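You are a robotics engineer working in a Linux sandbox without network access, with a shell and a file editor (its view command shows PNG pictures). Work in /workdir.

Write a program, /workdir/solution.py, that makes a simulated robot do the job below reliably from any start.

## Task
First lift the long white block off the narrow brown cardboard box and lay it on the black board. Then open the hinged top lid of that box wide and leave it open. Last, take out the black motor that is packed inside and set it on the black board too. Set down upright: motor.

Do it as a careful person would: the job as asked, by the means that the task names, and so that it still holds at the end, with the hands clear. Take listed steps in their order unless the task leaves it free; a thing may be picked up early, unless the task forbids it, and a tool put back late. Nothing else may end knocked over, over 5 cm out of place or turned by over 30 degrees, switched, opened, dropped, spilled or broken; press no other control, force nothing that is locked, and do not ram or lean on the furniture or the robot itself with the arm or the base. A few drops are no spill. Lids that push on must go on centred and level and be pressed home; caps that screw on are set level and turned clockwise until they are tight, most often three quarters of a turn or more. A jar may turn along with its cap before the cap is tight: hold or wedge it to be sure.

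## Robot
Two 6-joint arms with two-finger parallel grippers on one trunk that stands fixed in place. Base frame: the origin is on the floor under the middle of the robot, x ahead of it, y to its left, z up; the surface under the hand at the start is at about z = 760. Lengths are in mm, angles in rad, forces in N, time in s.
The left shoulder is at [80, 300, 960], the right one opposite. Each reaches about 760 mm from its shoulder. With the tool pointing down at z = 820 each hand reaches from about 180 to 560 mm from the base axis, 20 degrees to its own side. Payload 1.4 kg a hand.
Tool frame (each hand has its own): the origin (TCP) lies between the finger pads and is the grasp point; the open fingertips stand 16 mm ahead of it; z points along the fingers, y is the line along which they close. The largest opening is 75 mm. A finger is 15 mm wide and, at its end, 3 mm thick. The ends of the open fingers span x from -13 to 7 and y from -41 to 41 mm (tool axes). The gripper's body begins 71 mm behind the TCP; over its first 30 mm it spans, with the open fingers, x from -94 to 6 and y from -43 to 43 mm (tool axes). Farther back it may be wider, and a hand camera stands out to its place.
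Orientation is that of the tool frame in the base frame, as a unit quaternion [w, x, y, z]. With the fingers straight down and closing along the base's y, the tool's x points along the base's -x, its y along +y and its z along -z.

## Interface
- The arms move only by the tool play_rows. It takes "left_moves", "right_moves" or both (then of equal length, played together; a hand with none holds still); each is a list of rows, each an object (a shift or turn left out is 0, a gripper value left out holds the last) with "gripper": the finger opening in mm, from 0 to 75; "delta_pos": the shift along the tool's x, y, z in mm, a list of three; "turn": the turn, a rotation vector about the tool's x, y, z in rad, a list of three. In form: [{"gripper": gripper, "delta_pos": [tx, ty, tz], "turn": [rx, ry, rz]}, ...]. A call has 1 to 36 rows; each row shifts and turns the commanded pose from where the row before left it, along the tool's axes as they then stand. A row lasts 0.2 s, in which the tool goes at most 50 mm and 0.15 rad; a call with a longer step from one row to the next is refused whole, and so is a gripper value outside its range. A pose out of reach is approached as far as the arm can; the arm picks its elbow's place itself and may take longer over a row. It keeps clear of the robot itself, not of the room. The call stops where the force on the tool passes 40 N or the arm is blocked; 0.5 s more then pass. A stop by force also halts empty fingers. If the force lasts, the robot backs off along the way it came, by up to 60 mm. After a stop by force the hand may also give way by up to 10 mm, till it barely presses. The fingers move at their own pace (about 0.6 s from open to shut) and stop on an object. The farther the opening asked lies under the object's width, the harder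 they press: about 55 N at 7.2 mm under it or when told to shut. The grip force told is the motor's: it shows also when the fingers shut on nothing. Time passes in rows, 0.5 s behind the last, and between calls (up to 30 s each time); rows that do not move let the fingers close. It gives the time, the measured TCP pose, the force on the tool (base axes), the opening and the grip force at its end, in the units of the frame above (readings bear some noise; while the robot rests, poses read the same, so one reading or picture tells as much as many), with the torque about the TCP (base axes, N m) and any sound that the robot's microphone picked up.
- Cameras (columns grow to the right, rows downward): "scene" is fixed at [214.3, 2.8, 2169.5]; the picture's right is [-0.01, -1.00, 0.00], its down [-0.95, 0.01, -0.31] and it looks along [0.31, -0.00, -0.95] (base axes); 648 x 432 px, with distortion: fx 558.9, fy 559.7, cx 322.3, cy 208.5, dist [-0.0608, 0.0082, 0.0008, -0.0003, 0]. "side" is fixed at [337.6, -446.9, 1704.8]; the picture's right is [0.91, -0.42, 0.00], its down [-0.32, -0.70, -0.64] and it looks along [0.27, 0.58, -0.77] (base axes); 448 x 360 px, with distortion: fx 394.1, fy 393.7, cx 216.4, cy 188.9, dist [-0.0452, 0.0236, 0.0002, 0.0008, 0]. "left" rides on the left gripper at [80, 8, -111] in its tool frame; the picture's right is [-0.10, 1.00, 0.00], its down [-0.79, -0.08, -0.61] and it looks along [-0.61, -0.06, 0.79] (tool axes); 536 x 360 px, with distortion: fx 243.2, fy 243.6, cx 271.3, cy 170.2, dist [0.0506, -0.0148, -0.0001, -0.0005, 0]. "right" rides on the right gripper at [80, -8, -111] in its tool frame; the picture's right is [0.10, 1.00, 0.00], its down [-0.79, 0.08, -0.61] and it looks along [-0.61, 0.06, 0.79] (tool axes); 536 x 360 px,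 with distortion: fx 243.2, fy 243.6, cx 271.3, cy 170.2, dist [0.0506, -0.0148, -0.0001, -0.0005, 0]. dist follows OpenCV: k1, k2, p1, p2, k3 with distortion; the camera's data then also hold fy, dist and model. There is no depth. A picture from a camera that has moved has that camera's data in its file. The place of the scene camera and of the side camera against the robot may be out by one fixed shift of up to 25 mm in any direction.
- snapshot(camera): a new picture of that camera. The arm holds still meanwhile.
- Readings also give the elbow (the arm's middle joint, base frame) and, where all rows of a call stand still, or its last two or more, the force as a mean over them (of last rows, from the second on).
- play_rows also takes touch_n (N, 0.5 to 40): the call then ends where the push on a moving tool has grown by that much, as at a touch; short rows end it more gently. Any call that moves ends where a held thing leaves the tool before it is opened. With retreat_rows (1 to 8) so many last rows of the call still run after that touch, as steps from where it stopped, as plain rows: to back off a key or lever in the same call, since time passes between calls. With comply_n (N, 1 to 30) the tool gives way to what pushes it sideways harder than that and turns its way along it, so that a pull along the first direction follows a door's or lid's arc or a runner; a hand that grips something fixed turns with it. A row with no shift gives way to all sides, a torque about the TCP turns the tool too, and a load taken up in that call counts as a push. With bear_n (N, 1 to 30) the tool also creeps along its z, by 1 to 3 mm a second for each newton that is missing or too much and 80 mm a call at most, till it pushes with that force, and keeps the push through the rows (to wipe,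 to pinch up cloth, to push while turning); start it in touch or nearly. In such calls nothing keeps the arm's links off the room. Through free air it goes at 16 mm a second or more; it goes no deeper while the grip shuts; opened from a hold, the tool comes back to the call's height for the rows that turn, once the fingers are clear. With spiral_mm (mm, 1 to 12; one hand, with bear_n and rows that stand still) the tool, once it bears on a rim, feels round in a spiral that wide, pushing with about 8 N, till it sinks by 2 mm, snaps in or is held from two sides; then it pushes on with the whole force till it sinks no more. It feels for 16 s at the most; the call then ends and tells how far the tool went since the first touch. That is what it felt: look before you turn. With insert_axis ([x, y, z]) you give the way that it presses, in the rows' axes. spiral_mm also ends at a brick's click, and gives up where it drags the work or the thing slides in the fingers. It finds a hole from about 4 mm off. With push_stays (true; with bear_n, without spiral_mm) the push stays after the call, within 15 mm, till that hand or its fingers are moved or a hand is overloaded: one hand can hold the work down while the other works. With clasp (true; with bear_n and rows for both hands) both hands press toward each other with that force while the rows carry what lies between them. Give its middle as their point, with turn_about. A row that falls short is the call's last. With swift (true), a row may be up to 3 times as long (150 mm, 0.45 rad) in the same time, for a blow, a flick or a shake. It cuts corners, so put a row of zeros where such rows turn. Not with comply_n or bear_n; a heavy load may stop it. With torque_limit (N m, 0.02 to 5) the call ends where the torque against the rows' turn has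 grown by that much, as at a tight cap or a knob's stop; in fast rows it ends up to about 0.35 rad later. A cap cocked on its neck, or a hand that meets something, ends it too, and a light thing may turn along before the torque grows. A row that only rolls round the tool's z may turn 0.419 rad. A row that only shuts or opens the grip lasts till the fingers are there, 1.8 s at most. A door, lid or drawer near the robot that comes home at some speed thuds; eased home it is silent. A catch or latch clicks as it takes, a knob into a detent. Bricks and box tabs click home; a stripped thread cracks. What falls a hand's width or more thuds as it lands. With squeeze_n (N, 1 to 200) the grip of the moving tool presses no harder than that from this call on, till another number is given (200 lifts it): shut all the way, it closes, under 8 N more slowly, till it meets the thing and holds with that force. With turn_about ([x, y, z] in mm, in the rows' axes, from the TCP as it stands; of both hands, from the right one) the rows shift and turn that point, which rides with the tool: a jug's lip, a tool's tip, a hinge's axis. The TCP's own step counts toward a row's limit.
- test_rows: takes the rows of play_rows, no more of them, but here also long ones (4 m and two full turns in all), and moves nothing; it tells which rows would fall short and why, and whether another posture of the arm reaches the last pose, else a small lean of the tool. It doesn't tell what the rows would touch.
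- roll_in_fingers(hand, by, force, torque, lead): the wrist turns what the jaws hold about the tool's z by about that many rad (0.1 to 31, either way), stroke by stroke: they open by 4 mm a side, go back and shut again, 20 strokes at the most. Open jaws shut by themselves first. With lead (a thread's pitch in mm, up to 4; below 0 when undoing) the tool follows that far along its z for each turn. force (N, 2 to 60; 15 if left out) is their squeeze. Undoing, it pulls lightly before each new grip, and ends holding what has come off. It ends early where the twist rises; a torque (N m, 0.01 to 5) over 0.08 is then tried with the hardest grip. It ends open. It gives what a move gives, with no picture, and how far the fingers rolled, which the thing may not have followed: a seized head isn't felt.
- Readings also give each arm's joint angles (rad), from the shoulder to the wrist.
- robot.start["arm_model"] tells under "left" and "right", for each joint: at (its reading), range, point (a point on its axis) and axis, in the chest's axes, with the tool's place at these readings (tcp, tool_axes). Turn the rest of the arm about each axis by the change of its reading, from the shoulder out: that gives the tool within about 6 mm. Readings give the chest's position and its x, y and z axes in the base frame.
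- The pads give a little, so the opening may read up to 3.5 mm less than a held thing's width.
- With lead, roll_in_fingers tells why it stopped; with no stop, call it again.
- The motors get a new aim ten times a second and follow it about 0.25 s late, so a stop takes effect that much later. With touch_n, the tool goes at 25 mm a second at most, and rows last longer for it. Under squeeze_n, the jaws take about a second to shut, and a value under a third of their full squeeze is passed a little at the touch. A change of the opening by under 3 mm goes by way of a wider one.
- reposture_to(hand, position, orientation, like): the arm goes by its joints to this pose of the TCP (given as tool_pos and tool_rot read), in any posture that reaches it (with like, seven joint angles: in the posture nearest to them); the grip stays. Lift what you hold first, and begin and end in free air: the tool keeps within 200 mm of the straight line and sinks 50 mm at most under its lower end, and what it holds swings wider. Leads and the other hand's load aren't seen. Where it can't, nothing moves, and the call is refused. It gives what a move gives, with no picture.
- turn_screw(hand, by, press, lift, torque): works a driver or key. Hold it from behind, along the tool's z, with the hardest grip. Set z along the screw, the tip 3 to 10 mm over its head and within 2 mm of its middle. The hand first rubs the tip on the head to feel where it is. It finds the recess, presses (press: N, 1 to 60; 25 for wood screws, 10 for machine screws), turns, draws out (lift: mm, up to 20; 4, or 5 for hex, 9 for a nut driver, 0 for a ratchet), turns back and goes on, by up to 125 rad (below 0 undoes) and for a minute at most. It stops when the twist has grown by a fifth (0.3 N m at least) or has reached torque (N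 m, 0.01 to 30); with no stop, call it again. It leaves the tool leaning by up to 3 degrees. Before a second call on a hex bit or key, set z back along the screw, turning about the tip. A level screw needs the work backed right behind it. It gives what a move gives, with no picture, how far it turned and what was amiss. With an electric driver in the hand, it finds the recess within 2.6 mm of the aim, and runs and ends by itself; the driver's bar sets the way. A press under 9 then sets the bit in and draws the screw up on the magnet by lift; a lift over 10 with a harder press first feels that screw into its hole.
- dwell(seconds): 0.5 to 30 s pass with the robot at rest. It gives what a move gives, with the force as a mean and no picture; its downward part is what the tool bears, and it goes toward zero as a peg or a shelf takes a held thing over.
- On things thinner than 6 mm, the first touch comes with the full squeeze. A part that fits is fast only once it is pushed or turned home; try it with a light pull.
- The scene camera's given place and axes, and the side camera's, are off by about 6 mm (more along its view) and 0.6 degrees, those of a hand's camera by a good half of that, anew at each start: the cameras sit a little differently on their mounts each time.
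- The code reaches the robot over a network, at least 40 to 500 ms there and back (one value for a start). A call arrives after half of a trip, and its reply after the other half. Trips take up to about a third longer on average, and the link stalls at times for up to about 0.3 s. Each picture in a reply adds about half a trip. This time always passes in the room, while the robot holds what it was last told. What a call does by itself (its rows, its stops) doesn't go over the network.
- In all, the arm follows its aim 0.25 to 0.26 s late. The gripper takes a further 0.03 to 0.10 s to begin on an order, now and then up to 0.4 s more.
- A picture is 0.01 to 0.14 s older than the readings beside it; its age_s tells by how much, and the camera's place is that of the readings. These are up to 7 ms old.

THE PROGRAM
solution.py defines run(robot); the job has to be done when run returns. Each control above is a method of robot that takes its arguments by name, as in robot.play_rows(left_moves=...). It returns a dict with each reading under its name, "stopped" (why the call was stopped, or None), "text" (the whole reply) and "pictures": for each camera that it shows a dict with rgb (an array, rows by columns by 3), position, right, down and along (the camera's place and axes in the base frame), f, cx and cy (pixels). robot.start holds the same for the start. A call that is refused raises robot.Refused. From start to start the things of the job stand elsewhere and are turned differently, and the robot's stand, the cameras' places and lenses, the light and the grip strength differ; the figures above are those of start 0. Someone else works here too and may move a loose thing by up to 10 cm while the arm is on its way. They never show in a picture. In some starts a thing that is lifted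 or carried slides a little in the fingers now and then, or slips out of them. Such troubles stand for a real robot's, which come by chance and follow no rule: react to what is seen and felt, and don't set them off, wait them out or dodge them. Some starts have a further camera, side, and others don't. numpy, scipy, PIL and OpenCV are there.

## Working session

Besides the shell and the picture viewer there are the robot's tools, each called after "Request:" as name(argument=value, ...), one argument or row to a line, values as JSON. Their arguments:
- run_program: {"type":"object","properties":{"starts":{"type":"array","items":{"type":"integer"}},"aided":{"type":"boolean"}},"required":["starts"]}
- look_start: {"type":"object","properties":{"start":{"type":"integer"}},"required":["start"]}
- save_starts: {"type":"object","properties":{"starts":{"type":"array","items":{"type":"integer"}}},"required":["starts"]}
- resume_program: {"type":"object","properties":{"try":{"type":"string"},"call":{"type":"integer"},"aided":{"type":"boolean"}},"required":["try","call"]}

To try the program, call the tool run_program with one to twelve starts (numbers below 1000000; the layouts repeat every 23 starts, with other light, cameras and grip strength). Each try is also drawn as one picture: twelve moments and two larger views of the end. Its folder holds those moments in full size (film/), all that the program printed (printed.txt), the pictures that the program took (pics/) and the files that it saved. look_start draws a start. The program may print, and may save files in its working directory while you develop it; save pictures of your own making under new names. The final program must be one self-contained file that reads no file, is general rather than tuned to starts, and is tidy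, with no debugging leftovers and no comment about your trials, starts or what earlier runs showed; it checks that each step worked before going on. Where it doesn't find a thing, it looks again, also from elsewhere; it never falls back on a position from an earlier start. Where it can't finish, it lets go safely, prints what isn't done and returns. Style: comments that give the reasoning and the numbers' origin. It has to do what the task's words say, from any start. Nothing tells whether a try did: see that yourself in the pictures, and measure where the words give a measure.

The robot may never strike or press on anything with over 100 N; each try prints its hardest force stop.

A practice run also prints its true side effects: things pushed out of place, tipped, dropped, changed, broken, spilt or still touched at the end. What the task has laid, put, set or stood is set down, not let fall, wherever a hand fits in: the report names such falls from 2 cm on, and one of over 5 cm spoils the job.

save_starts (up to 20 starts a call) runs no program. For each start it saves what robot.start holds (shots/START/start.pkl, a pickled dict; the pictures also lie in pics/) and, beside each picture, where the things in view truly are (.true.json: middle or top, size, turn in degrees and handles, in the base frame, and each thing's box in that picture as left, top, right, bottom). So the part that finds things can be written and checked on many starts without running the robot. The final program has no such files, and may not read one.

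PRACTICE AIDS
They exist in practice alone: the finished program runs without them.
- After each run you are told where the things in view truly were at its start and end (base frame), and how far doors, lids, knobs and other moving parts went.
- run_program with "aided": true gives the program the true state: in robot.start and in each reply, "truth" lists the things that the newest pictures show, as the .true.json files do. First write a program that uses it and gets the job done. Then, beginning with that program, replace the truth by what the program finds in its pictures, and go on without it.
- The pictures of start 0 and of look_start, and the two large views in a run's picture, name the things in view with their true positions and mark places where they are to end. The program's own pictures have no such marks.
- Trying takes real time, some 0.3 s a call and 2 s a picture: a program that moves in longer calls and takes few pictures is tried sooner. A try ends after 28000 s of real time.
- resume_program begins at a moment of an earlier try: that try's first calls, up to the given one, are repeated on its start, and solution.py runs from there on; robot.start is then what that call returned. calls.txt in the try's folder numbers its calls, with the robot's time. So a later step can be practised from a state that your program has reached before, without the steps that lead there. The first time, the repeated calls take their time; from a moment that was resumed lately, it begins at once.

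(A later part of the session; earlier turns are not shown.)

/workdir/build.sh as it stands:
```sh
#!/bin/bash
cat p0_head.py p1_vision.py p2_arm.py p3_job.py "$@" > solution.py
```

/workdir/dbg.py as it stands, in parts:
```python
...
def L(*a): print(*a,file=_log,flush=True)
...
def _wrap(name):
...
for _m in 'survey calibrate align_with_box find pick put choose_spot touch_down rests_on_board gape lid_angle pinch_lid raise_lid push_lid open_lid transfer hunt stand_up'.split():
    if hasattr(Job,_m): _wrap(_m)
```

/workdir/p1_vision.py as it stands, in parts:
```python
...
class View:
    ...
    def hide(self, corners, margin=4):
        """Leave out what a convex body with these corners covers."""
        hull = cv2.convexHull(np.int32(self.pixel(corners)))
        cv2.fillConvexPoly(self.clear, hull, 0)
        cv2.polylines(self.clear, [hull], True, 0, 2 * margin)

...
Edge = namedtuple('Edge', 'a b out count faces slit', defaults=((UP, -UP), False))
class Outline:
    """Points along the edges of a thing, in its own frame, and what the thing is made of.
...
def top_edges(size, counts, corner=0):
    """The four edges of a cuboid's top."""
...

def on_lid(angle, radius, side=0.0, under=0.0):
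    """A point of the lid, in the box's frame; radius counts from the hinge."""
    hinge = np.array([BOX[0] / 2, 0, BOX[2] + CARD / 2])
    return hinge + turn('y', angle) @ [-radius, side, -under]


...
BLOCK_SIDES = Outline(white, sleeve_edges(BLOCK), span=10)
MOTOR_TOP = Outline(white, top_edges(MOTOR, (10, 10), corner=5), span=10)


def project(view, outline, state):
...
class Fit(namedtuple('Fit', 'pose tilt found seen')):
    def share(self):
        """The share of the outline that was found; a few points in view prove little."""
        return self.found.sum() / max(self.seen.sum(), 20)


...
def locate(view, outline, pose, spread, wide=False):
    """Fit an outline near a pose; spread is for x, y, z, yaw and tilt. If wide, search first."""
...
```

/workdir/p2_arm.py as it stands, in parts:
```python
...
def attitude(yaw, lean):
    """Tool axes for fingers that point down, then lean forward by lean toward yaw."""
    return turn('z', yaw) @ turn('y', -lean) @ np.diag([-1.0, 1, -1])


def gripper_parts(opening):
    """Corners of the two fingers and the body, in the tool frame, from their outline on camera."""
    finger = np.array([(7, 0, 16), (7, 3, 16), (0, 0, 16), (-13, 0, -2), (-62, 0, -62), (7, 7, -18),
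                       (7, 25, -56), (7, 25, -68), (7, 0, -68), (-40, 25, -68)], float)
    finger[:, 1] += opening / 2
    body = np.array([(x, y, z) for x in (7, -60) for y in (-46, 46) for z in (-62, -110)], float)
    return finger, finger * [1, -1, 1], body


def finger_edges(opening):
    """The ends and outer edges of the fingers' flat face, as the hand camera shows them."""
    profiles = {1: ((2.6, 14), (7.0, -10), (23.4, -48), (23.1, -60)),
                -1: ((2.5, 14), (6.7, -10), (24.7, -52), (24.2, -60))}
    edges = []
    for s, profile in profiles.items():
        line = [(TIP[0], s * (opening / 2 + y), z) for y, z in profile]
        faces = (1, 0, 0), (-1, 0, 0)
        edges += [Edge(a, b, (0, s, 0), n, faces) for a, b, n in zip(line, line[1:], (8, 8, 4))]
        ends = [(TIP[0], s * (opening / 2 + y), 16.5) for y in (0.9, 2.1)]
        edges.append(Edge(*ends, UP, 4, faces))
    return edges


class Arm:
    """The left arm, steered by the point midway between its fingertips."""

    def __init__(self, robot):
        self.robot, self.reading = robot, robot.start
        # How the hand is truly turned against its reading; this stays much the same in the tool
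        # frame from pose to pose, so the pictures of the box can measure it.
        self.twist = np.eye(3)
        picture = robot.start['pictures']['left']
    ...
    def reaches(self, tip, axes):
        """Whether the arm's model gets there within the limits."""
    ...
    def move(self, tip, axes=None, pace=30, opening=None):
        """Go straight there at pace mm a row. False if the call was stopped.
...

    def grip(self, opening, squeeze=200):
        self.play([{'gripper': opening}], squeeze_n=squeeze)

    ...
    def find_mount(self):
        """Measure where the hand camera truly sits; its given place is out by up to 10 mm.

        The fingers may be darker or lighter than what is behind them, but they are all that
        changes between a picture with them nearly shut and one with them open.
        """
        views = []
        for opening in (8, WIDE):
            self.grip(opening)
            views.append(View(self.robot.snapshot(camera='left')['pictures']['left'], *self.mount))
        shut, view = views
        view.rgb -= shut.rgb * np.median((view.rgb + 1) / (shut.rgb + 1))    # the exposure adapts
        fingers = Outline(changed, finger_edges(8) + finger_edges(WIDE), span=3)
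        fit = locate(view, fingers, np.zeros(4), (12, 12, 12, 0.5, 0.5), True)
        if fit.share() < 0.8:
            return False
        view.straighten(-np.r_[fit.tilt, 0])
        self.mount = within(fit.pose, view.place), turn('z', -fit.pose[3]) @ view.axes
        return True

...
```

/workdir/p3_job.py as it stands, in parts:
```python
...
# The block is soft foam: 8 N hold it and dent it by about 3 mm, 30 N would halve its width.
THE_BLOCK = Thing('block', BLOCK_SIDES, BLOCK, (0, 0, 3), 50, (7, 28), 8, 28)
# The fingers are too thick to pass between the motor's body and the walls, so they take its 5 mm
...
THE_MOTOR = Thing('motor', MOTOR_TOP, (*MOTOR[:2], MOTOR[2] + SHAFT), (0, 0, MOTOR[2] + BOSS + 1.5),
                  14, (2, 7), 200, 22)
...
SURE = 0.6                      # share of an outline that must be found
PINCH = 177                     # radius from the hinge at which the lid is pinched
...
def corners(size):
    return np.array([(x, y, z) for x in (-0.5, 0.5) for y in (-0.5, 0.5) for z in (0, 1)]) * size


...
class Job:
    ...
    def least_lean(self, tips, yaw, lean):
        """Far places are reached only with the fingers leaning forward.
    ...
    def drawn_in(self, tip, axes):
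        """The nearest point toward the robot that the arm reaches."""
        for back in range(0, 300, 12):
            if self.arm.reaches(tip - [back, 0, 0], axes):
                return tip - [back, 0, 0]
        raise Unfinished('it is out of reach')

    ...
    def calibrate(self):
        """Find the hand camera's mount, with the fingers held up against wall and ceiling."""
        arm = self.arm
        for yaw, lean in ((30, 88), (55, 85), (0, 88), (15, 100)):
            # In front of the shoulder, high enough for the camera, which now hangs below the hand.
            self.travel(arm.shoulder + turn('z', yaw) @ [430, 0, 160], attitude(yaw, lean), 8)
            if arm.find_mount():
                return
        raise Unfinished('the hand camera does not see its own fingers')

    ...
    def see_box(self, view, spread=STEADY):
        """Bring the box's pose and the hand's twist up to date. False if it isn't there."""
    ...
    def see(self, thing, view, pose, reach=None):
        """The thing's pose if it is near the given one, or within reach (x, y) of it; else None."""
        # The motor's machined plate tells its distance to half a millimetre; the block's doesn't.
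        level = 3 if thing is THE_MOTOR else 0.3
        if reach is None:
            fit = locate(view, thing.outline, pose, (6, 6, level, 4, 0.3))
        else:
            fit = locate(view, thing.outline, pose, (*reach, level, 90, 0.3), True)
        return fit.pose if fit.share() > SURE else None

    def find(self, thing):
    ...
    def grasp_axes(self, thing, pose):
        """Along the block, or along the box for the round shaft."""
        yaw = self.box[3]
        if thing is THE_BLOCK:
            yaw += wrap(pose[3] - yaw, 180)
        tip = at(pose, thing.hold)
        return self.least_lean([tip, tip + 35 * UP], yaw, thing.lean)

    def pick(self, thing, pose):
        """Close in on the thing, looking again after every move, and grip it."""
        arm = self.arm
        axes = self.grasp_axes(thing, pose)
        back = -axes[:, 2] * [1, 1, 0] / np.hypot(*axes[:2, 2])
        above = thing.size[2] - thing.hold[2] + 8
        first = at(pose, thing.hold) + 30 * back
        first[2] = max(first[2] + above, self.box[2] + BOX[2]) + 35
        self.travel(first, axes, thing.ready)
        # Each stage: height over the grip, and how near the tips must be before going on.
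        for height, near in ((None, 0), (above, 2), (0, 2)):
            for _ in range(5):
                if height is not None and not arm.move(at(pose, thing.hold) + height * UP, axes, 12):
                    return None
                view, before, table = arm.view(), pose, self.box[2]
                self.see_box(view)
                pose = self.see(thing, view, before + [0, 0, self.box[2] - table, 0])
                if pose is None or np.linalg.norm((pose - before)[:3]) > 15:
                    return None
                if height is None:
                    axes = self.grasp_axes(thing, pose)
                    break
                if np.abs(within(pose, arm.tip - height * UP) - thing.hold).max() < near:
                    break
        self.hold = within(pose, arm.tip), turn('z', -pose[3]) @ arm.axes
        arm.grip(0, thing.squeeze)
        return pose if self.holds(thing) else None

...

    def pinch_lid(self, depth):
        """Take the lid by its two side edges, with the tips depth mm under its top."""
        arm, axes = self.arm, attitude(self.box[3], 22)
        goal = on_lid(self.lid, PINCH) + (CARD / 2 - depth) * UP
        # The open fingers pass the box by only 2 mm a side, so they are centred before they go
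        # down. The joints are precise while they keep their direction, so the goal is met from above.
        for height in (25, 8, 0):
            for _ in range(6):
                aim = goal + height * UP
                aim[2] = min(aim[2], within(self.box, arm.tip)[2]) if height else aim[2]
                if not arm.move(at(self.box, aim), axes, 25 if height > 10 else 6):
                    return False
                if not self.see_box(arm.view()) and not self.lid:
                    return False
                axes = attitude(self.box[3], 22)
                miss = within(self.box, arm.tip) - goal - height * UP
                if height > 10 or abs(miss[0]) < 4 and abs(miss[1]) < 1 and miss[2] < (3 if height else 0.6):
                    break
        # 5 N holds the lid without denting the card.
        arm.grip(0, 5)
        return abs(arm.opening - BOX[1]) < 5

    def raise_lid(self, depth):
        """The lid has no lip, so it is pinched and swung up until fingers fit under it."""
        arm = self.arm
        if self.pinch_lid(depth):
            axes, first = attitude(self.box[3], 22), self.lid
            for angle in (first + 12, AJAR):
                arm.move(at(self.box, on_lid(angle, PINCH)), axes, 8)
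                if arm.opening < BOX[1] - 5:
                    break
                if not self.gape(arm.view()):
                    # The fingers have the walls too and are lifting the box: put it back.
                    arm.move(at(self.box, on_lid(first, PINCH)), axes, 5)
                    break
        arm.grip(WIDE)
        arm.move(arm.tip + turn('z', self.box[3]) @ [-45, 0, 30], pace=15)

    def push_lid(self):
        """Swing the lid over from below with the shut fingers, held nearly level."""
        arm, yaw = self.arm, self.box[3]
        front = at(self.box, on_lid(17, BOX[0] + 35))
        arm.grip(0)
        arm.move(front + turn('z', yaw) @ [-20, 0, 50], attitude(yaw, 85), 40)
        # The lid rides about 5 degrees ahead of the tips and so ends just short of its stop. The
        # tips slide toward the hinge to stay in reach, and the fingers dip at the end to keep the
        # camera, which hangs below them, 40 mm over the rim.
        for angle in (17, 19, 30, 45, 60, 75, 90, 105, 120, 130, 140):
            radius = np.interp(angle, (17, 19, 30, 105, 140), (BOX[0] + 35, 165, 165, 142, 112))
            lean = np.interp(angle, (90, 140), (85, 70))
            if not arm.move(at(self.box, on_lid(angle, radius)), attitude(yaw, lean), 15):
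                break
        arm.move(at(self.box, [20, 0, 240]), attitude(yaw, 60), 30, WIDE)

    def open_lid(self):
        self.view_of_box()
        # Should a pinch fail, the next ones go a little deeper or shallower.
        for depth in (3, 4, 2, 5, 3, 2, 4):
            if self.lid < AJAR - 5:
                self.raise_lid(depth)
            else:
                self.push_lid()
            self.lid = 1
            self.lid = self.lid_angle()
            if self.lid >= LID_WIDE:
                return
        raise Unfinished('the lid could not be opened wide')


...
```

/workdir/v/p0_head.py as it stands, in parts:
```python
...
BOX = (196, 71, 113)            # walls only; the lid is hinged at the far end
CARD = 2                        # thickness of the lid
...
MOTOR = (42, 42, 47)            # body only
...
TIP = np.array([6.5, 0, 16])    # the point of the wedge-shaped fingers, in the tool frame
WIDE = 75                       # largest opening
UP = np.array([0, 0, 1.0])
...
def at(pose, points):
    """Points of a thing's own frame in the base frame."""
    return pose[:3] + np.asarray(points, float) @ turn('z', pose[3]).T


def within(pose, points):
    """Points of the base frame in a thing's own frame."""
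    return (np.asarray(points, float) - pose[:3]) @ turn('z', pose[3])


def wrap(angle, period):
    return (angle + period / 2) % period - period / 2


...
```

```bash
cd /workdir
python3 - <<'EOF'
s=open('p2_arm.py').read()
a=s.index('def finger_edges');b=s.index('class Arm')
s=s[:a]+s[b:]
s=s.replace('''        for opening in (8, WIDE):''','''        for opening in (0, WIDE):''').replace("them nearly shut and","them shut and")
s=s.replace('''        fingers = Outline(changed, finger_edges(8) + finger_edges(WIDE), span=3)
        fit = locate(view, fingers,''','''        fit = locate(view, FINGERS,''')
s=s.replace('''np.array([(7, 0, 16), (7, 3, 16), (0, 0, 16), (-13, 0, -2), (-62, 0, -62), (7, 7, -18),
                       (7, 25, -56), (7, 25, -68), (7, 0, -68), (-40, 25, -68)], float)''','''np.array([(7, 0, 16), (7, 4, 16), (0, 0, 16), (-13, 0, -2), (-62, 0, -62),
                       (7, 26, -52), (7, 26, -70), (7, 0, -70), (-40, 26, -70)], float)''')
s=s.replace('''    def grip(self,''','''    def creep(self, level):
        """Sink to a level in steps too small to overshoot much, or until something holds it up.

        The joints stick over about 6 mm of height. After a descent they are on the point of
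        slipping on, so the last row takes 2 mm of that strain off.
        """
        heights = [self.tip[2]]
        while heights[-1] > level + 0.5 and (len(heights) < 6 or heights[-6] - heights[-1] > 1):
            self.move(self.tip - np.clip(0.7 * (heights[-1] - level), 1.2, 3) * UP)
            heights.append(self.tip[2])
        if len(heights) > 1:
            self.move(self.tip + 2 * UP)

    def grip(self,''')
open('p2_arm.py','w').write(s)

s=open('p1_vision.py').read()
s=s.replace('''def on_lid(''','''def finger_edges():
    """Ends and outer edges (y, z) of the open fingers' flat face, measured in the hand camera."""
    edges, faces = [], ((1, 0, 0), (-1, 0, 0))
    for s, profile in ((1, ((41.4, 13.8), (45.8, -11), (62.3, -50), (62.2, -62))),
                       (-1, ((41.3, 13.8), (45.6, -11), (63.8, -54), (63.6, -62)))):
        line = [(TIP[0], s * y, z) for y, z in profile]
        edges += [Edge(a, b, (0, s, 0), n, faces) for a, b, n in zip(line, line[1:], (10, 10, 4))]
        edges.append(Edge((TIP[0], s * 39.6, 16.1), (TIP[0], s * 40.6, 16.1), UP, 5, faces))
    return edges


def on_lid(''')
s=s.replace('''MOTOR_TOP = Outline(white, top_edges(MOTOR, (10, 10), corner=5), span=10)
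''','''MOTOR_TOP = Outline(white, top_edges(MOTOR, (10, 10), corner=5), span=10)
FINGERS = Outline(changed, finger_edges(), span=3)
''')
open('p1_vision.py','w').write(s)

s=open('p3_job.py').read()
s=s.replace("attitude(yaw, lean), 8)\n            if arm.find_mount","attitude(yaw, lean), 0)\n            if arm.find_mount")
s=s.replace("BLOCK, (0, 0, 3), 50,","BLOCK, (-25, 0, 3), 50,")
s=s.replace('''        return fit.pose if fit.share() > SURE else None
''','''        # The block's two ends are alike; its x is taken to point away from the robot.
        fit.pose[3] = self.box[3] + wrap(fit.pose[3] - self.box[3], 180)
        return fit.pose if fit.share() > SURE else None
''')
s=s.replace('''        yaw = self.box[3]
        if thing is THE_BLOCK:
            yaw += wrap(pose[3] - yaw, 180)
        tip = at(pose, thing.hold)
        return self.least_lean([tip, tip + 35 * UP], yaw, thing.lean)
''','''        yaw = pose[3] if thing is THE_BLOCK else self.box[3]
        tip = at(pose, thing.hold)
        return self.least_lean([tip, tip + 25 * UP], yaw, thing.lean)
''')
a=s.index("        # Each stage: height over the grip");b=s.index("        self.hold = within(pose, arm.tip)")
s=s[:a]+'''        pose = self.follow(thing, pose)
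        if pose is None:
            return None
        axes = self.grasp_axes(thing, pose)
        for _ in range(5):
            if not arm.move(at(pose, thing.hold) + above * UP, axes, 12):
                return None
            pose = self.follow(thing, pose)
            if pose is None:
                return None
            miss = within(pose, arm.tip - above * UP) - thing.hold
            if np.hypot(*miss[:2]) < 2.5 and abs(miss[2]) < 5:
                break
        # The last stretch goes straight down. From there the box's wall may hide the motor.
        if not arm.move(at(pose, thing.hold) + 6 * UP, axes, 8):
            return None
        arm.creep(pose[2] + thing.hold[2])
        seen = self.follow(thing, pose)
        pose = pose if seen is None else seen
'''+s[b:]
s=s.replace('''    def pick(self, thing, pose):''','''    def follow(self, thing, pose):
        """Look at the thing again from where the hand is now. None if it is no longer there."""
        view, table = self.arm.view(), self.box[2]
        self.see_box(view)
        if thing is THE_MOTOR:
            view.hide(at(self.box, corners((0, *BOX[1:])) - [BOX[0] / 2 - CARD, 0, 0]))
        seen = self.see(thing, view, pose + [0, 0, self.box[2] - table, 0])
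        return seen if seen is not None and np.linalg.norm((seen - pose)[:3]) < 15 else None

    def pick(self, thing, pose):''')
a=s.index("    def pinch_lid");b=s.index("    def raise_lid")
s=s[:a]+'''    def pinch_lid(self, depth):
        """Take the lid by its two side edges, with the tips depth mm under its top."""
        arm, axes = self.arm, attitude(self.box[3], 22)
        goal = on_lid(self.lid, PINCH) + (CARD / 2 - depth) * UP
        arm.move(at(self.box, goal + 28 * UP), axes)
        self.see_box(arm.view())
        for _ in range(3):
            # The open fingers pass the box by only 2 mm a side, so they are centred above it.
            for _ in range(6):
                arm.move(at(self.box, goal + 8 * UP), attitude(self.box[3], 22), 6)
                if not self.see_box(arm.view()):
                    return False
                miss = within(self.box, arm.tip) - goal
                if abs(miss[0]) < 5 and abs(miss[1]) < 1.2 and miss[2] > depth + 1:
                    break
            arm.creep(self.box[2] + goal[2])
            self.see_box(arm.view())
            if -2 < within(self.box, arm.tip)[2] - goal[2] < 1:
                break
        # So light a grip carries the lid, but slides over the walls rather than lift the box.
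        arm.grip(0, 2.5)
        return abs(arm.opening - BOX[1]) < 5

'''+s[b:]
s=s.replace("(3, 4, 2, 5, 3, 2, 4)","(2.5, 3.5, 2, 4.5, 2.5, 2, 3.5)")
s=s.replace('''            lean = np.interp(angle, (90, 140), (85, 70))
            if not arm.move(at(self.box, on_lid(angle, radius)), attitude(yaw, lean), 15):
''','''            axes = attitude(yaw, np.interp(angle, (90, 140), (85, 72)))
            while radius > 95 and not arm.reaches(at(self.box, on_lid(angle, radius)), axes):
                radius -= 5
            if not arm.move(self.drawn_in(at(self.box, on_lid(angle, radius)), axes), axes, 15):
''')
open('p3_job.py','w').write(s)
s=open('dbg.py').read()
s=s.replace("if hasattr(Job,_m): _wrap(_m)","""if hasattr(Job,_m): _wrap(_m)
_grip=Arm.grip
def grip(s,opening,squeeze=200):
    j=_cur.get('job')
    if squeeze<5: L('PINCH at',within(j.box,s.tip)-[0,0,115])
    _grip(s,opening,squeeze)
Arm.grip=grip""")
open('dbg.py','w').write(s)
EOF
cat summ.py; ./build.sh dbg.py; python3 -c "import solution"
```

```text
import sys,glob,re
for d in sorted(sum([glob.glob('runs/'+a+'*') for a in sys.argv[1:]],[])):
    t=open(d+'/log.txt').read().split('\n');out=[]
    for l in t:
        m=re.match(r'< (pick|put|find|hunt|stand_up|rests_on_board|lid_angle|pinch_lid|touch_down|EXC) ?(.*)',l)
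        if m: out.append(m[1][:5]+':'+('ok' if m[2].startswith('[') else m[2][:60]))
    print(d[5:],' '.join(out))
```

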